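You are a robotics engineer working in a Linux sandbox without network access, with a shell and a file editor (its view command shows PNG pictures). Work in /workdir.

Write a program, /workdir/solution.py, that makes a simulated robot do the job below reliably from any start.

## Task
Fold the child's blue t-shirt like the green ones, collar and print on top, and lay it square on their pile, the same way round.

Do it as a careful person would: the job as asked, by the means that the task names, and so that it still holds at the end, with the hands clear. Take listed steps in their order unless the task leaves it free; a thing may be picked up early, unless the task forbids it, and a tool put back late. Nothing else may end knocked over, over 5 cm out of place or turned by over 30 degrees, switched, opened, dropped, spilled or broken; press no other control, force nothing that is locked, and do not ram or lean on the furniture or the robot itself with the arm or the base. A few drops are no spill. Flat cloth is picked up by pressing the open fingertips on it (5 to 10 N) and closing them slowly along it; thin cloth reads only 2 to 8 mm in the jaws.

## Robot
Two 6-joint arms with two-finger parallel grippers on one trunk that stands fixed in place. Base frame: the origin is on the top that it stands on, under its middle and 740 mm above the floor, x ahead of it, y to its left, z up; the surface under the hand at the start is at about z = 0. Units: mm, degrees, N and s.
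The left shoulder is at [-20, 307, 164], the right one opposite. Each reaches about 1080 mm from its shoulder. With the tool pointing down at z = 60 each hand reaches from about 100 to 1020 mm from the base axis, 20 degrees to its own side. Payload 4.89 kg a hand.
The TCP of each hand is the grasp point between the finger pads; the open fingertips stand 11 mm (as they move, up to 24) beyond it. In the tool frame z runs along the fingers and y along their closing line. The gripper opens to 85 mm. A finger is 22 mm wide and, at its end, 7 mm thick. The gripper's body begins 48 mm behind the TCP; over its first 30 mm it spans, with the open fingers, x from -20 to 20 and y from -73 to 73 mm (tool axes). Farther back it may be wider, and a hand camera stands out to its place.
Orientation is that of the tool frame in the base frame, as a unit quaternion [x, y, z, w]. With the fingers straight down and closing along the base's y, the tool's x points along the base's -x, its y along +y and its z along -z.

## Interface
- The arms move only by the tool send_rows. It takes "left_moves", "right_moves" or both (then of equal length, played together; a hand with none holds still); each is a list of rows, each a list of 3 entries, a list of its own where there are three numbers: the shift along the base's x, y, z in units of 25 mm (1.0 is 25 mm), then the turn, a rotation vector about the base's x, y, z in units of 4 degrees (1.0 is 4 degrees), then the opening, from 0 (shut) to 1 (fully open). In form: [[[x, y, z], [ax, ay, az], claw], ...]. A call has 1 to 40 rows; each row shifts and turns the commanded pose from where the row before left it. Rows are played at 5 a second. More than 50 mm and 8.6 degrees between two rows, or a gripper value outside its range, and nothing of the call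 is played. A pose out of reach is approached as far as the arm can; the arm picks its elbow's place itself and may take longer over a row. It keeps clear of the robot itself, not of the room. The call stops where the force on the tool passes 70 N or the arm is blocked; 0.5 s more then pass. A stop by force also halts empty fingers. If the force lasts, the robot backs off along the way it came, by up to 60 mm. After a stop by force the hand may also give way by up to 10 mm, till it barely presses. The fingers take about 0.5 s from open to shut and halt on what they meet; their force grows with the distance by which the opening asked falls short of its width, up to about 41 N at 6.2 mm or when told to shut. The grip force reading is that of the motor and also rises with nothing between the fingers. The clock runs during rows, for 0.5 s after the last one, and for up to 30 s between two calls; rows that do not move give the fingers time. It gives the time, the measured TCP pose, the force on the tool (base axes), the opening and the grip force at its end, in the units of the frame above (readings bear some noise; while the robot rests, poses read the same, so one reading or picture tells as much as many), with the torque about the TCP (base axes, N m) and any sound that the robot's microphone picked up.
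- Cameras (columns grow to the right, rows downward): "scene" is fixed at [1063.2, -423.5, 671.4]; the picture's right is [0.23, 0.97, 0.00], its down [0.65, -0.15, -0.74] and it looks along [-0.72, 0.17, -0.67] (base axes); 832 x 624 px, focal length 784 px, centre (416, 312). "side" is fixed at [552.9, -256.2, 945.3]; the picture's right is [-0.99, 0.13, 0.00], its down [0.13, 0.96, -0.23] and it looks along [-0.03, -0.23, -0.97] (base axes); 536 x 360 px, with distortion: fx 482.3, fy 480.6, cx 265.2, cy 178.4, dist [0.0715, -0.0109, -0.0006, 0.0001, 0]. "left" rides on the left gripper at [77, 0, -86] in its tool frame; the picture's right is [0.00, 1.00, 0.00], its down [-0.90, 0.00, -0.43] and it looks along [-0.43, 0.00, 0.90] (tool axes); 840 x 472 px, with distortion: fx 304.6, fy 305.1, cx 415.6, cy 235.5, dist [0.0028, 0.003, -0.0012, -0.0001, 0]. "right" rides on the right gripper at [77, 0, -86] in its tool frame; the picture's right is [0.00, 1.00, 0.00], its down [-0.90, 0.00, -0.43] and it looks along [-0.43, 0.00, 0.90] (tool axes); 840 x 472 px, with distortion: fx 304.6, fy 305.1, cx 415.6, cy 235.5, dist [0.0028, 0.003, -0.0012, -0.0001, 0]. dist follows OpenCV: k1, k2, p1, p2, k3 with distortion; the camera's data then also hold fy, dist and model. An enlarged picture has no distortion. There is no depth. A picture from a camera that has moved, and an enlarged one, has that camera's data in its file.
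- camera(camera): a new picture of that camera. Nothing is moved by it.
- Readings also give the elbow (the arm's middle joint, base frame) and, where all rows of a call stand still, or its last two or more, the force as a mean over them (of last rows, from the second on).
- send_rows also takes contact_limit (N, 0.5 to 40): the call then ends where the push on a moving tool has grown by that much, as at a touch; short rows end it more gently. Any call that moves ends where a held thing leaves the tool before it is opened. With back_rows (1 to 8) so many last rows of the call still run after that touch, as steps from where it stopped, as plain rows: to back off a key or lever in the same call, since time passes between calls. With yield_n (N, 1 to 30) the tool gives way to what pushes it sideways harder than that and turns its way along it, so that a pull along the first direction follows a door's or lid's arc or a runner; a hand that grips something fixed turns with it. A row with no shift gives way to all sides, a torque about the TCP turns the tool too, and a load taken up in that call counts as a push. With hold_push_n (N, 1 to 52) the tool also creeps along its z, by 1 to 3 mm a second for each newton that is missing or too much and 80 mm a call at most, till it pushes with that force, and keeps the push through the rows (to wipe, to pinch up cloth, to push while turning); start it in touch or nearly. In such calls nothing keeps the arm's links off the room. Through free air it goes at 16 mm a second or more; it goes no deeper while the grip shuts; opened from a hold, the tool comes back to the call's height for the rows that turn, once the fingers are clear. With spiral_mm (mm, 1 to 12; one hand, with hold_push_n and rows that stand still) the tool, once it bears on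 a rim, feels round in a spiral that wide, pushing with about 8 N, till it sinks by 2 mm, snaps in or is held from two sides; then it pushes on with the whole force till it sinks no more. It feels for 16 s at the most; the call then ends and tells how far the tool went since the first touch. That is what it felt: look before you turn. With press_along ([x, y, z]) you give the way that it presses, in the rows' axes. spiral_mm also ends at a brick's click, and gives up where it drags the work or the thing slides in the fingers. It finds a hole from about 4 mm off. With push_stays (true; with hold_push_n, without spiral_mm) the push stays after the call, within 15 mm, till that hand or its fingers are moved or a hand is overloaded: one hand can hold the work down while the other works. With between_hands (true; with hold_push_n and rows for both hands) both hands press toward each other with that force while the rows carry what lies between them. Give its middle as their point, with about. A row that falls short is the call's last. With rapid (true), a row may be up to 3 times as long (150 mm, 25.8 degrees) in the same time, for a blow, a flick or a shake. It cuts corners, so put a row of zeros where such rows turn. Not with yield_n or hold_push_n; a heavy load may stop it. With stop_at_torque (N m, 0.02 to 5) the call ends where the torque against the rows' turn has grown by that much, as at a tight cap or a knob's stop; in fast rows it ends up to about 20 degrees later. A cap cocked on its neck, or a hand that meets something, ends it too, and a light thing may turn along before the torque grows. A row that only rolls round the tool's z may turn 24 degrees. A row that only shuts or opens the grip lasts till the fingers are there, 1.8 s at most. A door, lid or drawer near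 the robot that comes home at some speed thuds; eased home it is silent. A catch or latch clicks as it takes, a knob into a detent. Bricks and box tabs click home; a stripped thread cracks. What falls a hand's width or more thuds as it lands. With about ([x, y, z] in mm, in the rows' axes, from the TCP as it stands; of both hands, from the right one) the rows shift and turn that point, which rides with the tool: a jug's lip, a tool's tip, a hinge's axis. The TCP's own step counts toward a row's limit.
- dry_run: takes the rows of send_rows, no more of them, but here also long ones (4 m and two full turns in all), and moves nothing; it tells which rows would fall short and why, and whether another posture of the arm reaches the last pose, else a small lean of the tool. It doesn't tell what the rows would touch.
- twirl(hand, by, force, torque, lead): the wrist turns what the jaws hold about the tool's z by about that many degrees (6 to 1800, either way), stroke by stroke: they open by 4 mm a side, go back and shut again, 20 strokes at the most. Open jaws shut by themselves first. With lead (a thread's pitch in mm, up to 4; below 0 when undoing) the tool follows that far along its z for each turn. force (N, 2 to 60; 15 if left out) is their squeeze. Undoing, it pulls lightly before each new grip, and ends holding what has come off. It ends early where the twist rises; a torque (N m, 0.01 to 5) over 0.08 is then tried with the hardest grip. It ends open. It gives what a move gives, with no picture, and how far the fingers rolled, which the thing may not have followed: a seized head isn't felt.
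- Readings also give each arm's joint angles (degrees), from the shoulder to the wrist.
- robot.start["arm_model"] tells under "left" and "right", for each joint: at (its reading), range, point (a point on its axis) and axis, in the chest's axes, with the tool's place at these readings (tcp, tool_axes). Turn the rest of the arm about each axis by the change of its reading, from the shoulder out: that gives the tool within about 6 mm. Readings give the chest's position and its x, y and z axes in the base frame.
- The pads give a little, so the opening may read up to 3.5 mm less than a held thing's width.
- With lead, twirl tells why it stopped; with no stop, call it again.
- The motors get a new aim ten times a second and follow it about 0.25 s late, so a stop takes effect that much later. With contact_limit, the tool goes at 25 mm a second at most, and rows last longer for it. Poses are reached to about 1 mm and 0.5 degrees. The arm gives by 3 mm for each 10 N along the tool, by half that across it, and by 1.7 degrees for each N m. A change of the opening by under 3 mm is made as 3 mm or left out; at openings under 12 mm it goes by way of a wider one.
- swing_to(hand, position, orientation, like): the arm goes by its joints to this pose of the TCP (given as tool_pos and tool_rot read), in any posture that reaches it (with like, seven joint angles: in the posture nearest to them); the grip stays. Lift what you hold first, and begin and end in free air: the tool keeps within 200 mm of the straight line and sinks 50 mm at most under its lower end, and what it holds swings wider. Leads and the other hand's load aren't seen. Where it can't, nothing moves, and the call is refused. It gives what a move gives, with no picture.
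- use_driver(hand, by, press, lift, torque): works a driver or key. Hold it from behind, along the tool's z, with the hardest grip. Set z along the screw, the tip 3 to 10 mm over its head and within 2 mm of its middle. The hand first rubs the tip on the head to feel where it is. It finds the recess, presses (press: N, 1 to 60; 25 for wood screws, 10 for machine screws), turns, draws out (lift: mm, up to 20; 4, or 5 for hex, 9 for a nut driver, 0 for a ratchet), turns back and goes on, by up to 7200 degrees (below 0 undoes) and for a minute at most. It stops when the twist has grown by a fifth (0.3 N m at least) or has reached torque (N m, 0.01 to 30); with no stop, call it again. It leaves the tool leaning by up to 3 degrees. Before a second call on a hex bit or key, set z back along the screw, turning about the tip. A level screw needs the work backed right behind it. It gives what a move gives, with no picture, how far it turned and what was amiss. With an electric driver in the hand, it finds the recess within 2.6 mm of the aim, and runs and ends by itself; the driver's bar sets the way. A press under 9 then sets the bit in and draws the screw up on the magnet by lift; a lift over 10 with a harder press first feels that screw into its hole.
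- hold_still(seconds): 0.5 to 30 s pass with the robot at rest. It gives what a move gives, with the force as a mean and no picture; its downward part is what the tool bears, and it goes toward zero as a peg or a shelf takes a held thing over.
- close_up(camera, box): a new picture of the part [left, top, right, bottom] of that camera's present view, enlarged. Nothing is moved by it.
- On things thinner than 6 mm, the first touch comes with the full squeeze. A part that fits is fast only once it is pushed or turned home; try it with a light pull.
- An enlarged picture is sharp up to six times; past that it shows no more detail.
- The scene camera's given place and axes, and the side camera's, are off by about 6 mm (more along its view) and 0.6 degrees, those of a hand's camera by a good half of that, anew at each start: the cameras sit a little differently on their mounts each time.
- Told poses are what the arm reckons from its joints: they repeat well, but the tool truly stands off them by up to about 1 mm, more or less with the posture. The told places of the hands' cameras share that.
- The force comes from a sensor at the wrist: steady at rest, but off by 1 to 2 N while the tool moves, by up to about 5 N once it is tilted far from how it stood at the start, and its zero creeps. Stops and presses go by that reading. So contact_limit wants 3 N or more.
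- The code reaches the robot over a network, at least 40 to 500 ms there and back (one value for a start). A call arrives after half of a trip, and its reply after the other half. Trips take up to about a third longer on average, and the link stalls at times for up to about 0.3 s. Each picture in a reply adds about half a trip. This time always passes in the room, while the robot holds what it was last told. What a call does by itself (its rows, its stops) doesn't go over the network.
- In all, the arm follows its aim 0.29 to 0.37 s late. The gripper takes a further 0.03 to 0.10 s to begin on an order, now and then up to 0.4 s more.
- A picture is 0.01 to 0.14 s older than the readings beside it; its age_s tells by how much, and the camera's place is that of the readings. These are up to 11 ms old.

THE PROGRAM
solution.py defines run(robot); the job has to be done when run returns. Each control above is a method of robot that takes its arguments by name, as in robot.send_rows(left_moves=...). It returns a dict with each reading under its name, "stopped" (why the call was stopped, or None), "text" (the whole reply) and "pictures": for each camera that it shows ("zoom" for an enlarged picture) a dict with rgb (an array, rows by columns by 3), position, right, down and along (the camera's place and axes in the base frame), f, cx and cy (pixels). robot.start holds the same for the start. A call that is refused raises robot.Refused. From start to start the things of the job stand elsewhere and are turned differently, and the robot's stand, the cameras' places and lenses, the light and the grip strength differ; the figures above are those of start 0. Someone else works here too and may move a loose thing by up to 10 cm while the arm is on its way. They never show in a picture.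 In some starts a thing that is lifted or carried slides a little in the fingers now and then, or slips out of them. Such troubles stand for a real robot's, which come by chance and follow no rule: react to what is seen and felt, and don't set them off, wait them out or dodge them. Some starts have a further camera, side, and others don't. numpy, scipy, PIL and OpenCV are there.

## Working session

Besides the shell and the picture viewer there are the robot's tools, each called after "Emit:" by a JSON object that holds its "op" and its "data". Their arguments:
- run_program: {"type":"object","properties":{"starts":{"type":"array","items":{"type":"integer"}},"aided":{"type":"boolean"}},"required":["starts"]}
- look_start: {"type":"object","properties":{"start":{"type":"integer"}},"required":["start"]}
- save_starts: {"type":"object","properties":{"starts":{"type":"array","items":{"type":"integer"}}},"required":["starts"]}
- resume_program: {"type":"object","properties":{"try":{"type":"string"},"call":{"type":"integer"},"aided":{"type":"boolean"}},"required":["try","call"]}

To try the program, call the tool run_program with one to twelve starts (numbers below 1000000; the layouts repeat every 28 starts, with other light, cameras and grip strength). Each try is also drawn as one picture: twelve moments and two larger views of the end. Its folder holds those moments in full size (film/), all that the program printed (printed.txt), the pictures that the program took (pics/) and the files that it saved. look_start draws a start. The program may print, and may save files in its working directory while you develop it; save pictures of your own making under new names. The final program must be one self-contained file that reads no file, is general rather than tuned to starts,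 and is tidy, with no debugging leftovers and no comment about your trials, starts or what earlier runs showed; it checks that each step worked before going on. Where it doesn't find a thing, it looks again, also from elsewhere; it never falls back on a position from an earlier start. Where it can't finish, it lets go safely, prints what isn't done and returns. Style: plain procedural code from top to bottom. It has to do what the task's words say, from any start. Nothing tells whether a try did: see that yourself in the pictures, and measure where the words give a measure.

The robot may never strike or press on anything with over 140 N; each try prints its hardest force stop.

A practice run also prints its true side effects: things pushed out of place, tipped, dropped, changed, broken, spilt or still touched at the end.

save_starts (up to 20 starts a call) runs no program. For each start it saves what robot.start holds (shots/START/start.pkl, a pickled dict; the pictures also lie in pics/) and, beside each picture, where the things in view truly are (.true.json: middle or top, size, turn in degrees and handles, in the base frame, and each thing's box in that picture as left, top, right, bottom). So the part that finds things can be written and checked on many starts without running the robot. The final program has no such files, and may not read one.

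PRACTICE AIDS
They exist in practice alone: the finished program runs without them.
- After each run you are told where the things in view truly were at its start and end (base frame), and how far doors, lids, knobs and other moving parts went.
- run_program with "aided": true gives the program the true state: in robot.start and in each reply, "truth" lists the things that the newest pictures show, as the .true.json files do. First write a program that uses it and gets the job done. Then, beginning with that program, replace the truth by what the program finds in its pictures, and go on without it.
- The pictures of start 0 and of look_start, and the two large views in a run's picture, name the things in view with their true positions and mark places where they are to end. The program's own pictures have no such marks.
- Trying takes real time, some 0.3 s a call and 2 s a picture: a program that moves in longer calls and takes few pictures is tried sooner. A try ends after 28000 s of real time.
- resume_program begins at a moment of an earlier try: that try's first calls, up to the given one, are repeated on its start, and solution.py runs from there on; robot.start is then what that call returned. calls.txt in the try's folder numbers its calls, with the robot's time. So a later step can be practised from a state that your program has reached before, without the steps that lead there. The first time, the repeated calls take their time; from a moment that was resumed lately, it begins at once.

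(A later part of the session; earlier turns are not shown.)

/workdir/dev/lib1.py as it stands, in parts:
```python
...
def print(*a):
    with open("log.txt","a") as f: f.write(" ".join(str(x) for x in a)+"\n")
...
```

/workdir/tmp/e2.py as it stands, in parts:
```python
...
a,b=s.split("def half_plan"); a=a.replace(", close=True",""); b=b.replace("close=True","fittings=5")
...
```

```bash
cd /workdir; cat src/d_hold.py src/c_shape.py
```

```text
# ---------------------------------------------------------------- holding cloth

UPRIGHT = (0, 0)


def off_edge(spot, closing, opening):
    """Zero where no fingertip comes near an edge of the pile, and less the nearer one does."""
    reach = opening / 2 + 7
    distance = outside(now.pile, place(frame(spot, closing), *np.meshgrid([-11, 11], [-reach, 0, reach])))
    return min(max(distance.min() - 10, -distance.max() - 2), 0)


def on_one_level(choices, opening):
    """The first of these (spot, closing angle) pairs at which no fingertip is near an edge of the pile."""
    return max(choices, key=lambda choice: off_edge(*choice, opening))


def grip(spot, closing, opening, thickness, way, turns=(0,), cloth=None):
    """A pinch and the way to carry it.

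    The jaws close along the angle 'closing', or turned from it by one of 'turns'.
    A waypoint is (place, height, lean, turn of the wrist since the pinch).
    """
    margins = np.array([off_edge(spot, closing + turn, opening) for turn in turns])
    turns = np.array(turns)[margins > margins.max() - 2]
    fingers = spot + toward(closing + np.r_[turns, turns + 180]) * opening / 2
    height = max(ground(fingers, 10).max(), under_cloth(spot)) + thickness
    poses = [np.r_[spot, height, 0, UPRIGHT, opening]]
    poses += [np.r_[point, z, turn, lean, 0] for point, z, lean, turn in way]
    return SimpleNamespace(way=np.array(poses), closing=closing, turns=turns, cloth=cloth)


def ways_for(hand, job):
    """The few best ways for this hand to carry out a grip: their costs, the eased ways and the plain ones."""
    found = []
    for turn, flip in itertools.product(job.turns, (90, -90)):
        plain = job.way.copy()
        plain[:, 3] += job.closing + turn + flip
        roll = arm_shape(hand, plain)[2]
        plain[:, 3] -= 360 * SIDE[hand] * np.round((roll.max() + roll.min()) / 720)
        way, leans = eased(hand, plain, job.closing + turn + 90, job.cloth)
        cost = 0.15 * abs(turn) + 0.15 * leans[0] + 0.15 * np.mean(leans)
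        found.append((min(arm_room(hand, way).min(), 14) - cost, cost, way, plain))
    return [entry[1:] for entry in sorted(found, key=lambda entry: -entry[0])[:4]]


def relaxed(plan):
    """A plan for two hands, with as little lean and twist added as gives both arms room at every waypoint."""
    plain = np.array([sample(plan, 80)[hand] for hand in HANDS])
    plain[:, 1:, 6] = 0
    count, sideways = plain.shape[1], toward(plain[:, 0, 3])
    added, chance = np.zeros((2, count, 3)), np.random.default_rng(0)
    for step in np.geomspace(12, 1, 60):
        tries = added + step * chance.normal(size=(12, 2, 1, 3)) * (chance.random((12, 2, 1, 3)) < 0.6)
        tries[0] = added
        tries[:, :, 0, 0] = 0
        tries[:, :, 0, 1:] = sideways * (tries[:, :, 0, 1:] * sideways).sum(-1, keepdims=True)
        poses = plain + np.pad(tries, ((0, 0), (0, 0), (0, 0), (3, 1)))
        room = rooms(dict(zip(HANDS, poses.swapaxes(0, 1).reshape(2, -1, 7)))).reshape(3, -1, count)
        kinks = tries - ndimage.uniform_filter1d(added, 3, axis=1, mode="nearest")
        cost = (np.minimum(room - 18, 0) ** 2).sum(0) + (0.01 * tries ** 2 + 0.4 * kinks ** 2).sum((1, 3))
        added = tries[cost.argmin(0), :, np.arange(count)].swapaxes(0, 1)
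    return dict(zip(HANDS, plain + np.pad(added, ((0, 0), (0, 0), (3, 1)))))


def merit_of(plan, cost):
    count = len(next(iter(plan.values())))
    poses = sample({hand: plan[hand] if hand in plan else [parked(hand)] * count for hand in HANDS}, 20)
    least, crossed = rooms(poses).min(), (poses["right"] - poses["left"])[:, 1].max()
    return min(least, 14) + 0.05 * min(least, 80) + 2 * min(least, 0) - 0.2 * max(crossed - 150, 0) - cost


def plan_grips(*jobs, fittings=2):
    """Share one or two grips out to the hands. Gives each hand's way, and the plan's merit.

    Where two arms are short of room, their leans are fitted to each other in so many of the best plans.
    """
    plans, to_fit = [], []
    for hands in itertools.permutations(HANDS, len(jobs)):
        found = []
        for choice in itertools.product(*[ways_for(hand, job) for hand, job in zip(hands, jobs)]):
            costs, ways, plain = zip(*choice)
            plan = dict(zip(hands, ways))
            found.append((merit_of(plan, sum(costs)), plan, sum(costs), dict(zip(hands, plain))))
        found.sort(key=lambda entry: -entry[0])
        plans.append(found[0][:2])
        to_fit += found[:fittings * (len(jobs) - 1)]
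    for _, _, cost, plain in sorted(to_fit, key=lambda entry: -entry[0]):
        if max(merit for merit, _ in plans) < 10 - cost:
            fitted = relaxed(plain)
            leans = np.linalg.norm([fitted[hand][[0, -1], 4:6] - plain[hand][[0, -1], 4:6] for hand in HANDS], axis=-1)
            plans.append((merit_of(fitted, max(cost, leans.sum(0) @ [0.3, 0.1])), fitted))
    merit, plan = max(plans, key=lambda entry: entry[0])
    note("plan", merit, *[(hand, way[0], way[-1]) for hand, way in plan.items()])  #D
    return plan, merit


def still_there(plan, seen):
    """Whether the hands' cameras, close above their spots, see the shirt where it was seen before."""
    for hand, way in plan.items():
        view = top_view(hand, seen.height)
        near = (np.linalg.norm(GRID - way[0][:2], axis=-1) < 90) & (view != UNSEEN) & (seen.view != UNSEEN)
        bare = shrunk((view == TABLE) | (view == GREEN), 2)
        wrong = near & (bare & shrunk(seen.mask, 7) | (view == BLUE) & ~grown(seen.mask, 11))
        note("still", hand, area(wrong), area(near))  #D
        if area(wrong) > 900 and np.linalg.norm(way[0][4:6]) < 30:
            return False
    return True


def along_fingers(pose, distance):
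    return rotation(pose[None]).apply([0, 0, distance])[0]


def touching(pose):
    """The pose at which the open fingertips touch where the shut ones would."""
    corner = 11 * np.sin(np.radians(np.linalg.norm(pose[4:6])))
    return changed(pose, along_fingers(pose, FINGERTIP - finger_reach(pose[6])) + [0, 0, corner])


def hover(plan):
    return travel({hand: changed(touching(way[0]), (0, 0, 70)) for hand, way in plan.items()})


def within_reach(plan):
    return hover(plan) and in_reach(plan)


def pinch(plan, seen, thickness=0.0):
    """Press the open fingertips on the cloth and close them. Tells whether every hand has so much cloth."""
    if not hover(plan) or not still_there(plan, seen):
        return False
    in_reach(plan)  #D
    spots = {hand: touching(way[0]) for hand, way in plan.items()}
    move({hand: [spot] for hand, spot in spots.items()}, pace=25)
    for rows in (3, 4, 6, 8, 12):
        move({hand: [now.pose[hand]] * rows for hand in plan}, hold_push_n=7, press_along=[0, 0, -1])
        if min(now.reply[hand + "_ft_force"][2] for hand in plan) > 5:
            break
    opening = max(spot[6] for spot in spots.values())
    steps = [share * opening for share in (0.7, 0.45) if share * opening > 13] + [0]
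    pressed = {hand: now.pose[hand] for hand in plan}
    move({hand: [changed(pose, along_fingers(pose, finger_reach(opening) - finger_reach(step)), step) for step in steps]
          for hand, pose in pressed.items()})
    if all(holds(hand) and now.reply[hand + "_width"] > thickness for hand in plan):
        return True
    release(plan, opening)
    return False


def release(hands, opening=24):
    """Open the jaws and draw the fingers out of the cloth."""
    ways = {}
    for hand in hands:
        opened = changed(now.pose[hand], opening=opening)
        back = along_fingers(opened, -30)
        ways[hand] = [opened, *eased(hand, [changed(opened, back + [0, 0, rise]) for rise in (8, 60)])[0]]
    move(ways)


def carry(plan, first=1, last=None, pace=45.0):
    return move({hand: way[first:last] for hand, way in plan.items()}, pace)


def put_down(plan, backward):
    """After a mishap, lower what is still held along the rest of its way, or back along the way it came."""
    at = np.argmin(sum(np.linalg.norm(way[:, :3] - now.pose[hand][:3], axis=1) for hand, way in plan.items()))
    ways = {hand: way[max(at - 1, 0)::-1] if backward else way[min(at + 1, len(way) - 1):]
            for hand, way in plan.items()}
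    move({hand: [changed(pose, (0, 0, 4), 0) for pose in way] for hand, way in ways.items()})


def stretch(plan, at):
    """Draw the hands apart, by way of waypoint 'at', till the cloth is taut; they then stay as far apart."""
    middle = np.mean([now.pose[hand][:2] for hand in HANDS], 0)
    outward = {hand: np.r_[unit(now.pose[hand][:2] - middle), 0] for hand in HANDS}
    move({hand: [way[at], changed(way[at], 22 * outward[hand])] for hand, way in plan.items()},
         pace=10, contact_limit=3)
    for hand, way in plan.items():
        way[at:, :3] += outward[hand] * ((now.pose[hand][:3] - way[at, :3]) @ outward[hand] - 4)
    return all(holds(hand) for hand in HANDS)


def lay_out(plan):
    """Lift, stretch and lay down what both hands hold. Tells whether they kept hold of it."""
    apart = np.linalg.norm((plan["left"] - plan["right"])[:, :2], axis=1)
    taut_at = np.flatnonzero(np.abs(apart - apart[-1]) > 1)[-1] + 1
    kept = carry(plan, 1, taut_at) and stretch(plan, taut_at) and carry(plan, taut_at + 1, pace=40)
    if not kept:
        put_down(plan, backward=False)
    release(plan, 36)
    return kept


def finish_fold(plan, kept):
    """Let go at the end of a fold, or take the fold back first if a hand has lost its cloth."""
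    if not kept:
        put_down(plan, backward=True)
    release(plan)


def let_go():
    """Set down whatever the hands still hold, and take them clear."""
    holding = {hand: now.pose[hand] for hand in HANDS if holds(hand)}
    if holding:
        sink = min(pose[2] - ground(pose[:2], 60) - 30 for pose in holding.values())
        move({hand: [changed(pose, (0, 0, -max(sink, 0)))] for hand, pose in holding.items()})
        release(holding, 40)
    travel({})

# ---------------------------------------------------------------- the shirt's shape

HALF_OUTLINE = np.array([(0, 0), (80, 0), (157, 0), (157, 130), (157, 255), (205, 258), (237, 325),
                         (135, 385), (50, 425), *itertools.product((0, 80), range(70, 400, 70))], float)
OUTLINE = np.vstack([HALF_OUTLINE, HALF_OUTLINE * [-1, 1]])


def farthest(points, direction, depth=3.0):
    """The middle of the points that lie farthest in a direction."""
    extent = points @ direction
    return points[extent > extent.max() - depth].mean(0)


def sleeves_of_heap(seen):
    """Tips and inward directions of the sleeves, left then right, where the heap fans out from its print."""
    if len(seen.print) < 40:
        return None
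    apex = farthest(seen.print, unit(seen.print.mean(0) - seen.points.mean(0)), 30)
    rays = seen.points - apex
    distance = np.linalg.norm(rays, axis=1)
    bearing = wrap(angle_of(rays) - angle_of(rays.mean(0)))
    far = distance > 165
    if far.sum() < 100 or not 50 < np.ptp(bearing[far]) < 125:
        return None
    sleeves = []
    for side in (1, -1):
        lobe = far & (side * bearing > (side * bearing[far]).max() - 11)
        if not 175 < distance[lobe].max() < 275:
            return None
        end = seen.points[lobe & (distance > distance[lobe].max() - 35)].mean(0)
        inward = unit(apex - end)
        sleeves.append((end - inward * ((end - seen.points[lobe]) @ inward).max(), angle_of(inward)))
    return sleeves


def sleeves_of_spread(seen, site):
    """The same for a shirt that lies roughly spread on its site."""
    upper = seen.points[measure(site, seen.points)[1] > 200]
    if len(upper) < 100:
        return None
    tips = [farthest(upper, side * site.across) for side in (-1, 1)]
    if np.linalg.norm(tips[1] - tips[0]) < 350:
        return None
    return [(tip, angle_of(upper[np.linalg.norm(upper - tip, axis=1) < 60].mean(0) - tip)) for tip in tips]


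def hem_of(seen, site):
    """Axes in the middle of the hem, with its width, if the hem lies straight and free."""
    left, right = [farthest(seen.points, side * site.across - site.along, 2) for side in (-1, 1)]
    hem = frame((left + right) / 2, angle_of(right - left) + 90)
    hem.width = np.linalg.norm(right - left)
    across, along = measure(hem, seen.points)
    filled = ((np.abs(across) < hem.width / 2) & (along > 0) & (along < 100)).sum() * CELL ** 2 / (100 * hem.width + 1)
    note("hem", hem.origin, hem.angle, hem.width, filled, along.min())  #D
    return hem if 255 < hem.width < 345 and filled > 0.85 and along.min() > -35 else None


def edge_at(points, axes, across, side=1):
    """How far along the axes the cloth reaches at this place across them (with side -1, backward)."""
    offsets, along = measure(axes, points)
    near = np.abs(offsets - across) < 6
    return side * (side * along[near]).max() if near.any() else np.nan


def shoulders_of(points, axes):
    """How far across the axes the middle of the shoulders lies, and how far along them the points of the neck."""
    across, along = measure(axes, points)
    middle = np.percentile(across[np.abs(along - along.max() + 85) < 25], [1, 99]).mean()
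    neck = [along[np.abs(across - middle - side * 50) < 22].max(initial=0) for side in (-1, 1)]
    return np.array([middle, np.mean(neck)])


def cloth_length(axes, across, along):
    """The length of cloth from the hem to this place, up and down the pile where it is draped."""
    line = place(axes, across, np.linspace(0, along, 60))
    return np.linalg.norm(np.diff(np.column_stack([line, 1.25 * under_cloth(line)]), axis=0), axis=1).sum()


def body_of(seen, site):
    """Axes from the middle of the hem to that of the shoulders, with the length to the points of the neck."""
    hem = np.mean([farthest(seen.points, side * site.across - site.along, 2) for side in (-1, 1)], 0)
    along = (seen.points - hem) @ site.along
    body = frame(hem, angle_of(seen.points[along > 0.58 * along.max()].mean(0) - hem))
    body.length = cloth_length(body, 0, shoulders_of(seen.points, body)[1])
    return body


def follow(axes, before, after, side):
    """The axes, moved as the hem corner and the shoulder on this side have moved from one look to the next."""
    old, new = [np.array([farthest(seen.points, side * axes.across + slant * axes.along) for slant in (-1, 0.5)])
                for seen in (before, after)]
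    old_axes, new_axes = [frame(marks.mean(0), angle_of(marks[1] - marks[0])) for marks in (old, new)]
    return frame(place(new_axes, *measure(old_axes, axes.origin)), axes.angle + wrap(new_axes.angle - old_axes.angle))


def lies_flat(seen, site):
    """Whether the shirt lies on its face at its full length, with both shoulders and sleeves out."""
    hem = hem_of(seen, site)
    if hem is None or len(seen.print) > 40:
        return False
    body = body_of(seen, site)
    across = measure(body, seen.points)[0]
    shoulders = [cloth_length(body, offset, edge_at(seen.points, body, offset)) for offset in (-110, 110)]
    note("spread", body.origin, body.angle, body.length, shoulders, across.min(), across.max(), area(seen.mask))  #D
    return (body.length > 402 and np.min(shoulders) > 376 - 6 * now.draped
            and hem.width > 280 and min(-across.min(), across.max()) > 170)


def site_for(angle):
    """The best place to spread the shirt with its collar pointing at this angle: axes at the hem, with a merit.

    Where the table is too small, the shirt's upper half is draped over the pile.
    The shirt is first laid farther along, by the site's lead, and then drawn back.
    """
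    middles = np.stack(np.meshgrid(np.arange(250, 520, 5.0), np.arange(-200, 201, 5.0)), -1).reshape(-1, 2)
    axes = frame(-235 * toward(angle), angle)
    cloth = middles[:, None] + place(axes, *OUTLINE.T)
    from_pile, from_robot = outside(now.pile, cloth), from_feet(cloth).min(1)
    draped = from_pile.min(1) < -15
    first_laid = middles[:, None] + place(axes, np.array([-200, 200]), 410)
    on_table = ((10 - outside(now.table, cloth).max(1)).clip(max=45)
                - 0.15 * outside(now.table, first_laid).max(1).clip(0))
    from_arms = np.linalg.norm(np.abs(cloth) - SHOULDER[:2], axis=-1).min(1)
    off_robot = 3 * (from_robot - 55).clip(max=0) + 0.1 * from_robot.clip(max=90) + 0.4 * (from_arms - 215).clip(max=0)
    off_pile = (0.3 * from_pile.min(1).clip(0, 50) + 0.3 * from_pile[:, np.abs(OUTLINE[:, 0]) > 200].min(1).clip(0, 70)
                + 0.7 * (from_pile[:, OUTLINE[:, 1] < 100].min(1) - 45).clip(max=0))
    awkward = (0.02 * np.abs(middles[:, 0] - 390) + 0.0006 * middles[:, 1] ** 2 + 0.3 * abs(angle)
               + 0.08 * abs(wrap(now.pile.angle + 180 - angle))
               + draped * (0.5 * abs(angle) + 0.15 * (middles[:, 0] - 335).clip(0)))
    merit = on_table + off_robot + off_pile - awkward
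    pick = np.argmax(merit)
    site = frame(middles[pick] + axes.origin, angle)
    site.merit, site.draped = merit[pick], bool(draped[pick])
    site.lead = next((lead for lead in (175, 160, 145, 130)
                      if outside(now.pile, place(site, np.array([-130, 130]), lead + 25)).min() > 30), 115)
    site.merit -= 0.1 * (175 - site.lead)
    return site
```

```bash
cd /workdir; cat src/b_see.py src/z_dev.py
```

```text
# ---------------------------------------------------------------- seeing

CELL = 2.0
GRID = np.stack(np.meshgrid(np.arange(-150, 1000, CELL), np.arange(-900, 800, CELL), indexing="ij"), -1)
UNSEEN, OTHER, TABLE, BLUE, GREEN, PRINT = range(6)
PILE_HEIGHT = 42.0
PILE_TOP = PILE_HEIGHT - 8
ROUNDED_EDGES = 8.0


def project(picture, points):
    """Pixels of points in the base frame (not a number where out of sight), and their depth."""
    ray = points - picture["position"]
    depth = ray @ picture["along"]
    x, y = [ray @ picture[axis] / np.where(depth > 20, depth, np.nan) for axis in ("right", "down")]
    k1, k2, p1, p2, k3 = picture.get("dist", np.zeros(5))
    r2 = x * x + y * y
    stretch = np.where(r2 < 4, 1 + k1 * r2 + k2 * r2 ** 2 + k3 * r2 ** 3, np.nan)
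    x, y = (x * stretch + 2 * p1 * x * y + p2 * (r2 + 2 * x * x),
            y * stretch + 2 * p2 * x * y + p1 * (r2 + 2 * y * y))
    return np.stack([picture["cx"] + picture["f"] * x, picture["cy"] + picture.get("fy", picture["f"]) * y], -1), depth


def disc(radius):
    return cv2.getStructuringElement(cv2.MORPH_ELLIPSE, (2 * int(radius) + 1,) * 2)


def grown(mask, radius):
    return cv2.dilate(mask.astype(np.uint8), disc(radius)) > 0


def shrunk(mask, radius):
    return ~grown(~mask, radius)


def classify(picture):
    """A label for each pixel, by its colour next to that of the smooth, bright table."""
    log = np.log(cv2.GaussianBlur(picture["rgb"].astype(np.float32), (0, 0), 0.9) + 4)
    light = log.mean(2)
    rough = cv2.blur(np.hypot(cv2.Sobel(light, -1, 1, 0), cv2.Sobel(light, -1, 0, 1)) / 8, (7, 7))
    tint = log[..., [0, 2]] - log[..., 1:2]
    plain = (rough < np.percentile(rough, 45)) & (np.abs(tint).max(2) < 0.22)
    plain &= light >= np.percentile(light[plain], 60)
    light = light - np.median(light[plain])
    red, blue = np.moveaxis(tint - np.median(tint[plain], 0), 2, 0)
    labels = np.full(light.shape, OTHER, np.uint8)
    labels[(np.maximum(np.abs(red), np.abs(blue)) < 0.06) & (light > -0.7) & (rough < 0.03)] = TABLE
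    labels[(red - blue > 0.13) & (red > -0.03) & (light > -0.45) | (red > 0.4) & (light > -0.9)] = PRINT
    labels[(red < -0.08) & (blue < -0.2) & (light > -1.7)] = GREEN
    labels[(blue - red > 0.28) & (blue > 0.05) & (light > -1.7)] = BLUE
    fingers = light < -1.35
    fingers[:int(picture["cy"]) + 40] = False
    labels[grown(grown(shrunk(fingers, 3), 3), 14) & (labels != BLUE) & (labels != GREEN)] = UNSEEN
    return labels


def hide_robot(labels, picture, hand):
    """Mark as unseen what the arms and the mast cover in the picture of this hand."""
    shapes = [part(arm_shape(arm, now.pose[arm][None])[0], slice(5 if arm == hand else None)) for arm in HANDS]
    for starts, ends, radii in [(s[0], e[0], r) for s, e, r in shapes] + [MAST]:
        for start, end, radius in zip(starts, ends, radii):
            points = np.linspace(start, end, 2 + int(np.linalg.norm(end - start) / 20))
            points = points[points[:, 2] > 0.7 * radius]
            for point, pixel, depth in zip(points, *project(picture, points)):
                if depth > radius and np.isfinite(pixel).all():
                    size = picture["f"] * (radius + 6) * np.linalg.norm(point - picture["position"]) / depth ** 2
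                    cv2.circle(labels, tuple(int(v) for v in pixel), int(size), UNSEEN, -1)


def ground(points, margin=0.0):
    """The height of what lies under the points: the table or, within the margin of it, the pile."""
    return PILE_HEIGHT * (outside(now.pile, points) < margin)


def under_cloth(points):
    """The height at which spread cloth lies; draped over the pile it slopes down from the pile's edges."""
    return now.draped * PILE_HEIGHT * np.clip(1 - outside(now.pile, points) / 60, 0, 1)


def top_view(hand, height):
    """A new picture of this hand's camera as a map of labels, for things at this height."""
    picture = now.robot.camera(camera=hand)["pictures"][hand]
    labels = classify(picture)
    hide_robot(labels, picture, hand)
    pixels = project(picture, np.dstack([GRID, np.broadcast_to(height, GRID.shape[:2])]))[0]
    pixels = np.nan_to_num(pixels, nan=-9).astype(np.float32)
    view = cv2.remap(labels, pixels[..., 0], pixels[..., 1], cv2.INTER_NEAREST)
    keep(picture, hand, height, view)  #D
    return view


def merged(first, second):
    return np.where(first == UNSEEN, second, first)


def largest(mask):
    parts, count = ndimage.label(mask)
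    return parts == 1 + np.argmax(np.bincount(parts.ravel())[1:]) if count else mask


def garment(view, colour):
    """The cells of the largest thing of this colour on the table, with its print."""
    cloth = (view == colour) & (outside(now.table, GRID) < 90)
    cloth = largest(grown(shrunk(cloth, 1), 1))
    prints, _ = ndimage.label(grown(view == PRINT, 4) & (outside(now.table, GRID) < -5))
    own, others = [np.bincount(prints[mask], minlength=prints.max() + 1)
                   for mask in (cloth, view == (GREEN if colour == BLUE else BLUE))]
    touching = (own > 8 * others)[prints] & (prints > 0) & (view == PRINT) & grown(cloth, 25)
    return largest(ndimage.binary_fill_holes(shrunk(grown(cloth | grown(touching, 2), 3), 3)))


def area(mask):
    return mask.sum() * CELL ** 2


def rectangle(points, near_angle):
    """The least rectangle round the points, its length lying nearest to this angle."""
    middle, size, angle = cv2.minAreaRect(points.astype(np.float32))
    quarters = int(np.round(wrap(near_angle - angle) / 90))
    box = frame(middle, wrap(angle + 90 * quarters))
    box.length, box.width = size[::-1] if quarters % 2 else size
    return box


def fit_table(view):
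    """The rectangle that takes in the most table and the least floor."""
    view, points = view[::3, ::3], GRID[::3, ::3]
    votes = np.where(view == TABLE, 1.0, np.where(view == OTHER, -1.0, 0.0))
    votes[(view == GREEN) | (view == PRINT)] = -0.2
    votes[np.linalg.norm(points - [200, 0], axis=-1) < 150] = 1
    points, votes = points[votes != 0], votes[votes != 0]
    step, half, best = 6.0, 220, None
    for angle in np.arange(0, 90, 0.75):
        axes = frame((200, 0), angle)
        across, along = [np.round(v / step).astype(int) + half for v in measure(axes, points)]
        sums = np.bincount(across * 2 * half + along, votes, 4 * half ** 2).reshape(2 * half, -1)
        low, high = [half - 20, half - 20], [half + 20, half + 20]
        for k in (0, 1) * 3:
            strip = 0.01 + (sums[low[0]:high[0]].sum(0) if k else sums[:, low[1]:high[1]].sum(1))
            high[k] = half + 1 + np.argmax(np.cumsum(strip[half:]))
            low[k] = half - 1 - np.argmax(np.cumsum(strip[half - 1::-1]))
        score = sums[low[0]:high[0], low[1]:high[1]].sum()
        if best is None or score > best[0]:
            table = frame(place(axes, *((np.add(low, high) - 1) / 2 - half) * step), angle)
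            table.width, table.length = np.subtract(high, low) * step
            best = score, table
    return best[1]


def camera_pose(spot, height, yaw=0.0, tilt=25.0):
    """The pose at which a hand's camera stands over the spot; at a tilt of 25 it looks straight down."""
    return np.r_[spot + 23 * toward(yaw), height, yaw, -tilt * toward(yaw), OPEN]


def survey(height, hands_height=430):
    """A map of all that lies before the robot, seen by both hands."""
    view = np.zeros(GRID.shape[:2], np.uint8)
    for x, tilt in ((480, 25), (560, 0)):
        travel({hand: eased(hand, [camera_pose(np.array([x, y]), hands_height, tilt=tilt)])[0][0]
                for hand, y in zip(HANDS, (230, -330))})
        for hand in HANDS:
            view = merged(view, top_view(hand, height))
    return view


def view_from(spot, height, yaw=0.0):
    """The map that the better placed hand sees from over the spot."""
    choices = []
    for hand in HANDS:
        (pose,), (lean,) = eased(hand, [camera_pose(spot, 380, yaw)])
        in_the_way = max(180 - np.linalg.norm(shoulder_end(hand, pose) - spot), 0)
        score = min(arm_room(hand, pose[None])[0], 14) - lean - in_the_way + 0.02 * SIDE[hand] * spot[1]
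        choices.append((score, hand, pose))
    _, hand, pose = max(choices, key=lambda choice: choice[0])
    travel({hand: pose})
    return top_view(hand, height)


def sighting(view, colour, height):
    mask = garment(view, colour)
    return SimpleNamespace(view=view, height=height, mask=mask, points=GRID[mask], print=GRID[mask & (view == PRINT)])


def glance(colour, height):
    """What the two hands see of a garment from where they are."""
    return sighting(merged(*[top_view(hand, height) for hand in HANDS]), colour, height)


def look(colour, near, height):
    """Look at a garment from above, and from further places till its whole outline is seen."""
    for _ in range(4):
        view = np.zeros(GRID.shape[:2], np.uint8)
        for offset in ((40, 0), (200, 0), (-90, 0)):
            view = merged(view, view_from(near + offset, height))
            seen = sighting(view, colour, height)
            if area(seen.mask) < 8000 or np.linalg.norm(seen.points.mean(0) - near) > 130:
                break
            if area(grown(seen.mask, 3) & (view == UNSEEN) & (from_feet(GRID) > 25)) < 150 or offset[0] < 0:
                return seen
        if area(seen.mask) < 8000:
            seen = sighting(survey(height), colour, height)
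        if area(seen.mask) >= 4000:
            near = seen.points.mean(0)
    raise Unfinished("the %s is not to be seen" % ("blue shirt" if colour == BLUE else "pile of green shirts"))


def pile_of(seen):
    """The pile's rectangle, with 'along' pointing to its collar, away from its print."""
    if len(seen.print) < 100:
        return None
    pile = rectangle(seen.points, angle_of(seen.points.mean(0) - seen.print.mean(0)))
    pile.width, pile.length = pile.width + ROUNDED_EDGES, pile.length + ROUNDED_EDGES
    return pile


def look_at_pile(near):
    for shift in (0, 60, -60):
        pile = pile_of(look(GREEN, near + [shift, 0], PILE_TOP))
        if pile:
            note("pile", pile.origin, pile.angle, pile.width, pile.length)  #D
            return pile
    raise Unfinished("the print on the pile is not to be seen")


def look_at_shirt(near, thickness):
    """Look at the blue shirt, and at the pile too if bare table shows where that was."""
    seen = look(BLUE, near, thickness + under_cloth(GRID))
    if area((seen.view == TABLE) & (outside(now.pile, GRID) < -40)) > 600:
        now.pile = look_at_pile(now.pile.origin)
    return seen



def _f(x):
    if isinstance(x, (list, tuple)): return "(" + " ".join(_f(v) for v in x) + ")"
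    if isinstance(x, np.ndarray): return _f(x.tolist())
    if isinstance(x, (float, np.floating)): return "%.0f" % x if abs(x) > 9.5 else "%.1f" % x
    return str(x)
def note(*a):
    with open("log.txt", "a") as f: f.write(" ".join(_f(x) for x in a) + "\n")
COLS = np.array([(0,0,0),(70,70,70),(200,200,200),(220,120,40),(40,160,40),(60,220,255)], np.uint8)
def keep(picture, hand, height, view):
    import pickle, sys
    k = now.__dict__.setdefault("k", 0); now.k += 1
    fr = sys._getframe(2); names = []
    while fr and len(names) < 6: names.append(fr.f_code.co_name); fr = fr.f_back
    tag = names[0] if names[0] in ("survey", "still_there", "felt_pivot") else next((n for n in names if n not in ("view_from", "look", "look_at_shirt")), "x")
    pic = dict(picture); pic["rgb"] = cv2.imencode(".jpg", picture["rgb"], [1, 96])[1]
    pickle.dump(dict(pic=pic, hand=hand, pose=dict(now.pose), pile=now.pile, table=now.table, draped=now.draped, view=cv2.imencode(".png", view)[1],
                     height=float(np.min(height))), open("k_%03d_%s.pkl" % (k, tag), "wb"))
    note("  pic", k, tag, hand)
class logged:
    def __init__(s, robot): s.r = robot; s.start = robot.start; s.Refused = robot.Refused; s.n = 0
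    def send_rows(s, **kw):
        import time; t = time.time(); r = s.r.send_rows(**kw); s.n += 1
        note("  #%d t=%.1f real %.0f" % (s.n, r["time"], time.time() - t), *[(h[0], r[h + "_tool_pos"], "w%.1f" % r[h + "_width"], "F", r[h + "_ft_force"], "off%.0f" % np.linalg.norm(read_pose(h, 0)[:3] - now.pose[h][:3])) for h in HANDS if h + "_moves" in kw], (r["stopped"] or "")[:110])
        return r
    def camera(s, **kw):
        r = s.r.camera(**kw); s.n += 1
        for th in r.get("truth", []):
            if "blue" in th["name"]: note("   T", th["own_corners"] + [th["neck"]], "%.2f" % th["lies_open"], th["top_z"])
        return r
    def __getattr__(s, name): s.n += 1; return getattr(s.r, name)
```

View /workdir/runs/035_start1261/film.png

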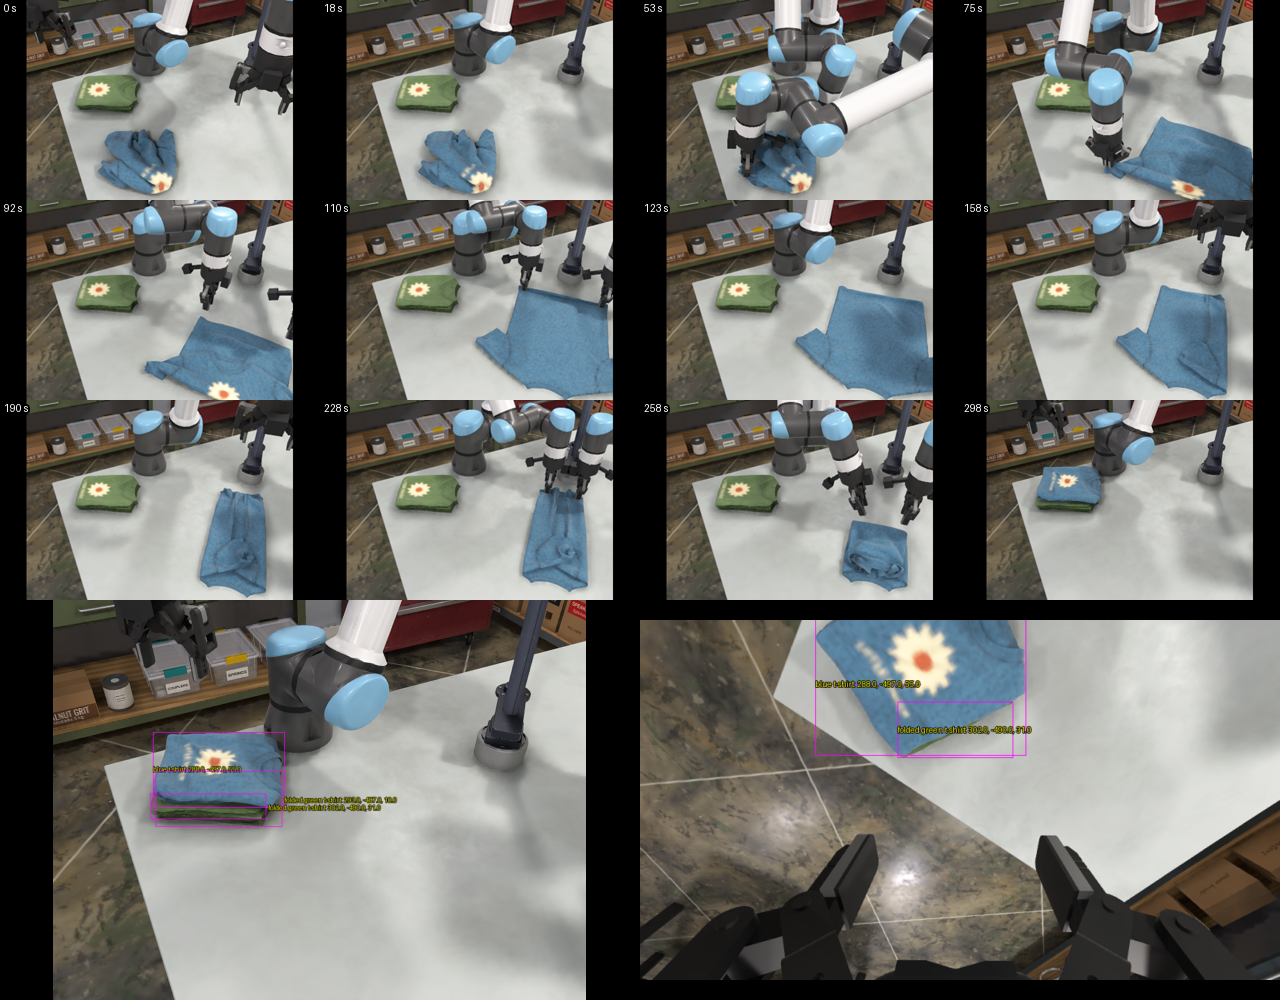

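```bash
cd /workdir; tail -25 runs/035_start1261/log.txt | cut -c1-260; tail -5 runs/035_start1261/calls.txt | cut -c1-250; ls runs/035_start1261 runs/035_start1261/film | head -80; grep -l "still touched" -r runs/*/*.txt | head
```

```text
  #99 t=258.1 real 17 (l (315 60 102) w39.7 F (-0.3 0.2 0.4) off1) (r (323 -73 105) w40.0 F (-0.8 -0.7 -2.1) off2) 
dry every row is in reach
rest ()
  #101 t=260.2 real 3 (l (315 60 103) w39.7 F (-0.6 0.0 0.2) off2) (r (323 -73 104) w40.0 F (-0.8 -0.8 -2.2) off1) 
  pic 29 still_there left
still left 0.0 23564
  pic 30 still_there right
still right 0.0 25308
dry every row is in reach
  #105 t=263.4 real 10 (l (315 60 33) w40.0 F (-0.4 0.0 1.6) off2) (r (322 -73 35) w40.0 F (-1.5 -0.4 -1.3) off1) 
  #106 t=265.0 real 25 (l (315 60 31) w40.0 F (0.1 -0.1 3.5) off2) (r (323 -73 31) w40.5 F (-1.4 0.2 6.5) off1) 
  #107 t=266.8 real 29 (l (316 60 30) w40.0 F (-0.6 1.0 6.9) off0) (r (323 -73 31) w40.5 F (-1.4 0.2 6.5) off0) 
  #108 t=268.9 real 45 (l (316 60 32) w7.3 F (-0.4 -0.9 6.1) off0) (r (323 -74 33) w8.1 F (-1.4 0.7 9.0) off0) 
  #109 t=277.9 real 151 (l (346 -240 317) w6.5 F (-0.9 -0.1 -0.3) off1) (r (248 -325 312) w6.8 F (-0.5 0.3 -3.3) off1) 
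  #110 t=280.3 real 55 (l (310 -339 317) w6.5 F (-1.3 0.2 -0.3) off1) (r (201 -392 312) w6.8 F (0.4 -0.7 -2.4) off2) 
  pic 31 glance left
  pic 32 glance right
pile now ((318 -525) 21 140 187)
  #113 t=286.6 real 75 (l (378 -528 80) w6.5 F (-1.9 0.1 0.1) off2) (r (267 -614 74) w6.8 F (-1.4 2.0 -4.1) off3) 
  #114 t=288.6 real 21 (l (379 -510 163) w24.3 F (-0.7 -0.3 -0.9) off2) (r (269 -638 154) w23.5 F (-2.7 0.8 -4.7) off2) 
  #115 t=295.7 real 48 (l (400 468 324) w85.3 F (0.0 0.0 0.2) off1) (r (368 -489 400) w83.2 F (0.0 -1.8 -0.2) off1) 
  pic 33 look_on_pile right
pulls (7.3 0.0 11 2.7) 7.3
beyond the pile (-9.1 19 4.9 -10) 40156 198
  #117 t=298.3 real 15 (l (401 468 324) w85.3 F (0.1 -0.3 -0.1) off1) (r (400 -468 323) w83.2 F (-0.4 -0.6 -0.3) off3) 
113 286.6 s send_rows
114 288.6 s send_rows
115 295.7 s send_rows
116 296.0 s camera
117 298.3 s send_rows
runs/035_start1261:
calls.txt
film
film.png
k_000_survey.pkl
k_001_survey.pkl
k_002_survey.pkl
k_003_survey.pkl
k_004_look_at_pile.pkl
k_005_spread_shirt.pkl
k_006_look_at_pile.pkl
k_007_still_there.pkl
k_008_still_there.pkl
k_009_spread_shirt.pkl
k_010_look_at_pile.pkl
k_011_still_there.pkl
k_012_still_there.pkl
k_013_spread_shirt.pkl
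k_014_spread_shirt.pkl
k_015_look_at_pile.pkl
k_016_still_there.pkl
k_017_still_there.pkl
k_018_fold_side.pkl
k_019_still_there.pkl
k_020_still_there.pkl
k_021_fold_side.pkl
k_022_still_there.pkl
k_023_still_there.pkl
k_024_fold_in_half.pkl
k_025_still_there.pkl
k_026_still_there.pkl
k_027_fold_in_half.pkl
k_028_look_at_pile.pkl
k_029_still_there.pkl
k_030_still_there.pkl
k_031_glance.pkl
k_032_glance.pkl
k_033_look_on_pile.pkl
log.txt
pics
printed.txt
solution.py

runs/035_start1261/film:
00_0s.png
01_18s.png
02_53s.png
03_75s.png
04_92s.png
05_110s.png
06_123s.png
07_158s.png
08_190s.png
09_228s.png
10_258s.png
11_298s.png
```

```bash
cd /workdir; cat dev/fin.py dev/st.py dev/kv.py dev/mock2.py
```

```text
"""fin.py RUN: the last truth in the pile's frame"""
import sys; sys.path.insert(0,'/workdir/dev')
from kv import *
import re
run=sys.argv[1]
for d in sorted(glob.glob(f'/workdir/runs/{run}_start*')):
    L=open(d+'/log.txt').read().split('\n'); num=lambda l:[float(x) for x in re.findall(r'-?\d+\.?\d*',l)]
    pile=[num(l) for l in L if l.startswith('pile (')][-1]; ax=frame(pile[:2],pile[2]); s=int(d.split('start')[-1])
    i=max([k for k,l in enumerate(L) if l.startswith('packet')],default=None)
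    if i is None: print(s,'no packet'); continue
    plan=next(l for l in L[i:] if l.startswith('plan')); hands=[l for l in L[i:] if re.match(r'  #.*w[1-9]\.\d',l)][0].count('off')
    out='%d L%d %dh %s pk %s'%(s,s%28,hands,plan.split()[1],[int(v) for v in num(L[i])[3:5]])
    T=[num(l) for l in L[i:] if l.startswith('   T')]
    if T:
        t=T[-1]; P=np.array(t[:15]).reshape(5,3); a,b=measure(ax,P[:,:2])
        out+=' hem %s neck %s open %.2f top %d'%([(int(a[k]),int(b[k]),int(P[k,2])) for k in (0,1)],(int(a[4]),int(b[4])),t[15],t[16])
    out+=' pulls %d'%(sum(l.startswith('pulls') for l in L)-1)+' '+next((l[16:] for l in L if l.startswith('beyond the')),'')
    print(out)
"""st.py RUN [starts]: strip before the half fold, packet, and end, upright"""
import sys; sys.path.insert(0,'/workdir/dev')
from kv import *
import re
run=sys.argv[1]; n=310; T=[]
starts=[x for x in sys.argv[2:] if x[0]!='-'] or [d.split('start')[-1] for d in sorted(glob.glob(f'/workdir/runs/{run}_start*'))]
def up(f,ax,half,z):
    k=load(f); p=k['pic']; u=np.linspace(-half,half,n); G=place(ax,*np.meshgrid(u,-u)); now.pile=k['pile']; now.draped=k['draped']
    q=np.nan_to_num(project(p,np.dstack([G,z+(under_cloth(G) if z<30 else 0*G[...,0])]))[0],nan=-9).astype(np.float32)
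    im=cv2.remap(p['rgb'][...,::-1].copy(),q[...,0],q[...,1],cv2.INTER_CUBIC)
    return np.clip(im*(190/np.percentile(im,85)),0,255).astype(np.uint8)
for s in starts:
    d=f'/workdir/runs/{run}_start{s}'; k=None; t=[]; st=None
    for l in open(d+'/log.txt'):
        if l.startswith('  pic'): k=glob.glob(d+'/k_%03d_*'%int(l.split()[1]))[0]
        v=[float(x) for x in re.findall(r'-?\d+\.?\d*',l)]
        if l.startswith('strip') and not t: a=frame(v[:2],v[2]); t.append(up(k,frame(place(a,0,215),a.angle),235,7))
        if l.startswith('packet') and len(t)==1: a=frame(v[:2],v[2]); t.append(up(k,frame(place(a,0,112),a.angle),150,15))
        if l.startswith('pulls') and len(t)==2: t.append(up(k,load(k)['pile'],150,54))
    if not t: continue
    cv2.putText(t[0],s,(5,18),0,.6,(0,0,255),2)
    T.append(t+[t[0]*0]*(3-len(t)))
sheet([sum(T[i:i+2],[]) for i in range(0,len(T),2)])
"""kv.py RUN [starts...] [-a] [-r k1,k2]: contact sheet of ortho views kept by the program"""
import sys; sys.path.insert(0,'/workdir/dev')
from t_see import *
def load(f):
    d=pickle.load(open(f,'rb')); d['pic']['rgb']=cv2.imdecode(d['pic']['rgb'],1); d['view']=cv2.imdecode(d['view'],0); return d
def ortho(p,c,half,z,n=380):
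    xs=c[0]+np.linspace(half,-half,n); ys=c[1]+np.linspace(half,-half,n)
    G=np.stack(np.meshgrid(xs,ys,indexing='ij'),-1)
    q=np.nan_to_num(project(p,np.dstack([G,np.full((n,n),z)]))[0],nan=-9).astype(np.float32)
    im=cv2.remap(p['rgb'][...,::-1].copy(),q[...,0],q[...,1],1)
    return im,lambda P:(int(round((c[1]+half-P[1])/(2*half)*(n-1))),int(round((c[0]+half-P[0])/(2*half)*(n-1))))
def tile(f,n=380):
    d=load(f); now.table=d['table']; now.pile=d['pile']
    m=garment(d['view'],GREEN if f.endswith('look_at_pile.pkl') else BLUE)
    P=GRID[m] if m.any() else d['pic']['position'][None,:2]
    c=(P.min(0)+P.max(0))/2; half=max(190,np.ptp(P,axis=0).max()/2+45)
    im,to=ortho(d['pic'],c,half,d['height'],n)
    for cn in cv2.findContours(m.astype(np.uint8),0,1)[0]:
        for q in cn[::4,0]: cv2.circle(im,to(GRID[q[1],q[0]]),0,(0,0,255),-1)
    if d['pile'] is not None: b=d['pile']; cv2.polylines(im,[np.array([to(place(b,a*b.width/2,e*b.length/2)) for a,e in((1,1),(1,-1),(-1,-1),(-1,1))])],True,(255,0,255),1)
    cv2.putText(im,f.split('start')[-1].replace('/k_',' ')[:-4][:26]+' %d,%d'%tuple(c),(3,13),0,.42,(0,0,0),3);cv2.putText(im,f.split('start')[-1].replace('/k_',' ')[:-4][:26]+' %d,%d'%tuple(c),(3,13),0,.42,(0,255,255),1)
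    return im
def sheet(rows,out='/workdir/tmp/m.jpg'):
    w=max(len(r) for r in rows); z=rows[0][0]*0
    cv2.imwrite(out,np.vstack([np.hstack(r+[z]*(w-len(r))) for r in rows]),[1,88])
if __name__=='__main__':
    a=sys.argv[1:]; run=a[0]; starts=[x for x in a[1:] if x[0]!='-']
    dirs=[f'/workdir/runs/{run}_start{s}' for s in starts] or sorted(glob.glob(f'/workdir/runs/{run}_start*'))
    n=int(next((x[2:] for x in a if x[:2]=='-n'),270)); W=1900//n; rows=[]
    for d in dirs:
        fs=sorted(glob.glob(d+'/k_*.pkl'))
        fs=[f for f in fs if 'survey' not in f and ('-a' in a or not any(t in f for t in('still_there','look_at_pile','felt_pivot')))]
        for x in a:
            if x[:2]=='-l': fs=fs[-int(x[2:]):]
        t=[tile(f,n) for f in fs]
        rows+=[t[i:i+W] for i in range(0,len(t),W)]
    sheet(rows)
import sys; sys.path.insert(0,'/workdir/dev')
from t_see import *
from scipy.spatial.transform import Rotation as Rot
import sol
V='-v' in sys.argv
LOG=[]
def nt(*a):
    LOG.append(a)
    if V: print(' ',*[sol._f(x) for x in a])
sol.note=nt; sol.keep=lambda *a:0; sol.logged=lambda r:r
def layout(n):
    f=f'/workdir/tmp/lay{n}.pkl'
    if os.path.exists(f): return pickle.load(open(f,'rb'))
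    m=n if glob.glob(f'/workdir/runs/00[67]_start{n}') else 20 if n==22 else 7
    pics=[geo.load(f) for f in sorted(glob.glob(f'/workdir/runs/00[67]_start{m}/pics/00[2356]_[lr]*.png'))]
    v=np.zeros(GRID.shape[:2],np.uint8)
    for p in pics: v=merged(v,vw(p,0.))
    table=fit_table(v); b,g=truth(n)
    pile=frame(np.mean([x['centre'][:2] for x in g],0),g[-1]['yaw']+90) if g else frame((126,-210),144)
    pile.width,pile.length=185,224
    heap=None
    if n==2:
        now.table=table; p=min(pics,key=lambda p:np.linalg.norm(p['position'][:2]-b['centre'][:2]-np.array([60,0]))); s=seen_of(vw(p,12.)); heap=(s.points,s.print)
    r=dict(table=table,pile=pile,c=np.array(b['own_corners'])[2:,:2],heap=heap); pickle.dump(r,open(f,'wb')); return r
def ax(c): return frame(c.mean(0),angle_of(c[1]-c[0]))
def cells(p): return np.round((np.asarray(p)-[-150,-900])/2).astype(int)
def poly(v,pts,c): cv2.fillPoly(v,[cells(pts)[:,::-1].astype(np.int32)],int(c))
def sym(h): h=np.array(h,float); return np.vstack([h,h[::-1]*[-1,1]])
def rect(b): return [place(b,a*b.width/2,d*b.length/2) for a,d in((1,1),(1,-1),(-1,-1),(-1,1))]
def daisy(v,p): cv2.circle(v,tuple(int(x) for x in cells(p)[::-1]),18,PRINT,-1)
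FULL=[(157,0),(157,255),(205,258),(240,325),(135,385),(50,430),(0,415)]; STRIP=[(77,0),(90,400),(50,430),(0,415)]
class R:
    class Refused(Exception): pass
    def __init__(s,n):
        s.start=pickle.load(open(f'/workdir/shots/{n}/start.pkl','rb')); s.r=dict(s.start); s.L=layout(n); s.stage=0; s.rooms={}; s.rows=0; s.pics=0; s.prev=None
    def view(s):
        s.pics+=1
        v=np.full(GRID.shape[:2],OTHER,np.uint8); L=s.L; poly(v,rect(L['table']),TABLE); poly(v,rect(L['pile']),GREEN); daisy(v,place(L['pile'],0,-42))
        if s.stage==0:
            L2=layout(2)
            for pts,c in zip(L2['heap'],(BLUE,PRINT)):
                m=np.zeros(v.shape,bool); q=cells(place(ax(L['c']),*measure(ax(L2['c']),pts))); m[q[:,0],q[:,1]]=1; v[shrunk(grown(m,1),1)]=c
            return v
        site=s.site; P=lambda h:place(site,*np.array(h,float).T)
        if s.stage==1: poly(v,P(sym([(147,site.lead),(155,site.lead+190),(220,site.lead+220),(200,site.lead+255),(0,site.lead+255)])),BLUE); daisy(v,place(site,0,site.lead+230))
        if s.stage==2: poly(v,P(sym(FULL)),BLUE)
        if s.stage==3: poly(v,P(FULL+[(-u,w) for u,w in STRIP[::-1]]),BLUE)
        if s.stage==4: poly(v,P(sym([(87,20),(94,230),(50,260),(0,245)] if sol.now.pose['left'][6]==0 else STRIP)),BLUE)
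        if s.stage==5: poly(v,P(sym([(85,200-170*site.draped),(90,428-170*site.draped)])),BLUE)
        if s.stage>=6:
            b=L['pile']; w=[70 if s.stage<k else 92 for k in (7,8)]; poly(v,place(b,np.array([-92,92,w[0],-w[1]]),np.array([-112,-112,112,112])),BLUE); daisy(v,place(b,0,-22))
        return v
    def dry_run(s,**kw):
        assert all(len(v)<=40 for v in kw.values()); json.dumps(kw); return {'text':'every row is in reach'}
    def camera(s,**kw): return {'pictures':{'scene':None}}
    def send_rows(s,**kw):
        r=dict(s.r); fr=sys._getframe(2); who=fr.f_code.co_name
        for h in HANDS:
            rows=kw.get(h+'_moves')
            if not rows: continue
            assert 1<=len(rows)<=40; json.dumps(rows)
            if 'contact_limit' in kw: rows=rows[:-2]
            for d,a,g in rows:
                assert np.linalg.norm(d)<=2 and np.linalg.norm(a)*4<=8.6 and 0<=g<=1,(d,a,g,who)
                r[h+'_tool_pos']=(np.array(r[h+'_tool_pos'])+np.array(d)*25).round(2).tolist()
                r[h+'_tool_rot']=(Rot.from_rotvec(np.radians(np.array(a)*4))*Rot.from_quat(r[h+'_tool_rot'])).as_quat().tolist()
                r[h+'_width']=max(85*g,3)
            n=len(rows)
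        if who=='release': s.stage+=1
        r['stopped']='touch' if 'contact_limit' in kw else None
        s.rows+=n; r['time']+=0.6+0.2*n; s.r=r; r['left_ft_force']=r['right_ft_force']=[0,0,7 if 'hold_push_n' in kw else 0]; return r
_move=sol.move
def mv(ways,pace=45.,**o):
    r=now.robot; who=sys._getframe(1).f_code.co_name; k=len(next(iter(ways.values())))
    sm=sample({h:[now.pose[h],*ways.get(h,[now.pose[h]]*k)] for h in HANDS})
    key=(r.stage,'tr' if who=='travel' else 'op'); r.rooms[key]=min(r.rooms.get(key,99),rooms(sm).min())
    ok=_move(ways,pace,**o)
    if who=='release': r.stage+=1
    return ok
sol.move=mv
sol.top_view=lambda h,z: now.robot.view()
_sp=sol.spread_shirt; _lo=sol.lay_out
def lo(plan):
    now.robot.site=sys._getframe(1).f_locals.get('chosen') or now.robot.site; now.robot.__dict__.setdefault('op1',[(h[0],int(np.linalg.norm(w[0][4:6])),int(w[0][2])) for h,w in plan.items()]); return _lo(plan)
sol.lay_out=lo
if __name__=='__main__':
  layout(2)
  for n in [int(a) for a in sys.argv[1:] if a[0]!='-'] or range(28):
    r=R(n); LOG.clear(); t=time.process_time(); sol.run(r)
    print(n,'st',r.stage,'site',sol._f([r.site.origin,r.site.angle,int(r.site.draped),r.site.lead]),'T%.0f cpu%.0f pics%d'%(r.r['time'],time.process_time()-t,r.pics),'op',[int(r.rooms.get((k,'op'),99)) for k in range(8)],'tr',[int(r.rooms.get((k,'tr'),99)) for k in range(8)],'plans',[int(a[1]) for a in LOG if a[0]=='plan'][-8:],'hands',[len(a)-2 for a in LOG if a[0]=='plan'][-4:],'op1',r.op1,flush=True)
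```

```bash
cd /workdir; ls runs/035_start1261/pics | tail -4; python - <<'E'
import cv2,glob,numpy as np
f=sorted(glob.glob('runs/035_start1261/pics/*right.png'))[-1]
a=cv2.imread(f); b=cv2.imread('runs/035_start1261/film/11_298s.png'); print(a.shape,b.shape)
a=cv2.resize(a[60:400,200:660],None,fx=2.2,fy=2.2,interpolation=cv2.INTER_CUBIC)
h,w=b.shape[:2]; b=b[int(h*.05):int(h*.55),int(w*.1):int(w*.65)]; b=cv2.resize(b,None,fx=a.shape[0]/b.shape[0],fy=a.shape[0]/b.shape[0],interpolation=cv2.INTER_CUBIC)
cv2.imwrite('tmp/m.jpg',np.hstack([a,b[:a.shape[0]]]))
E
```

```text
140_right.json
140_right.png
145_right.json
145_right.png
(472, 840, 3) (400, 640, 3)
```

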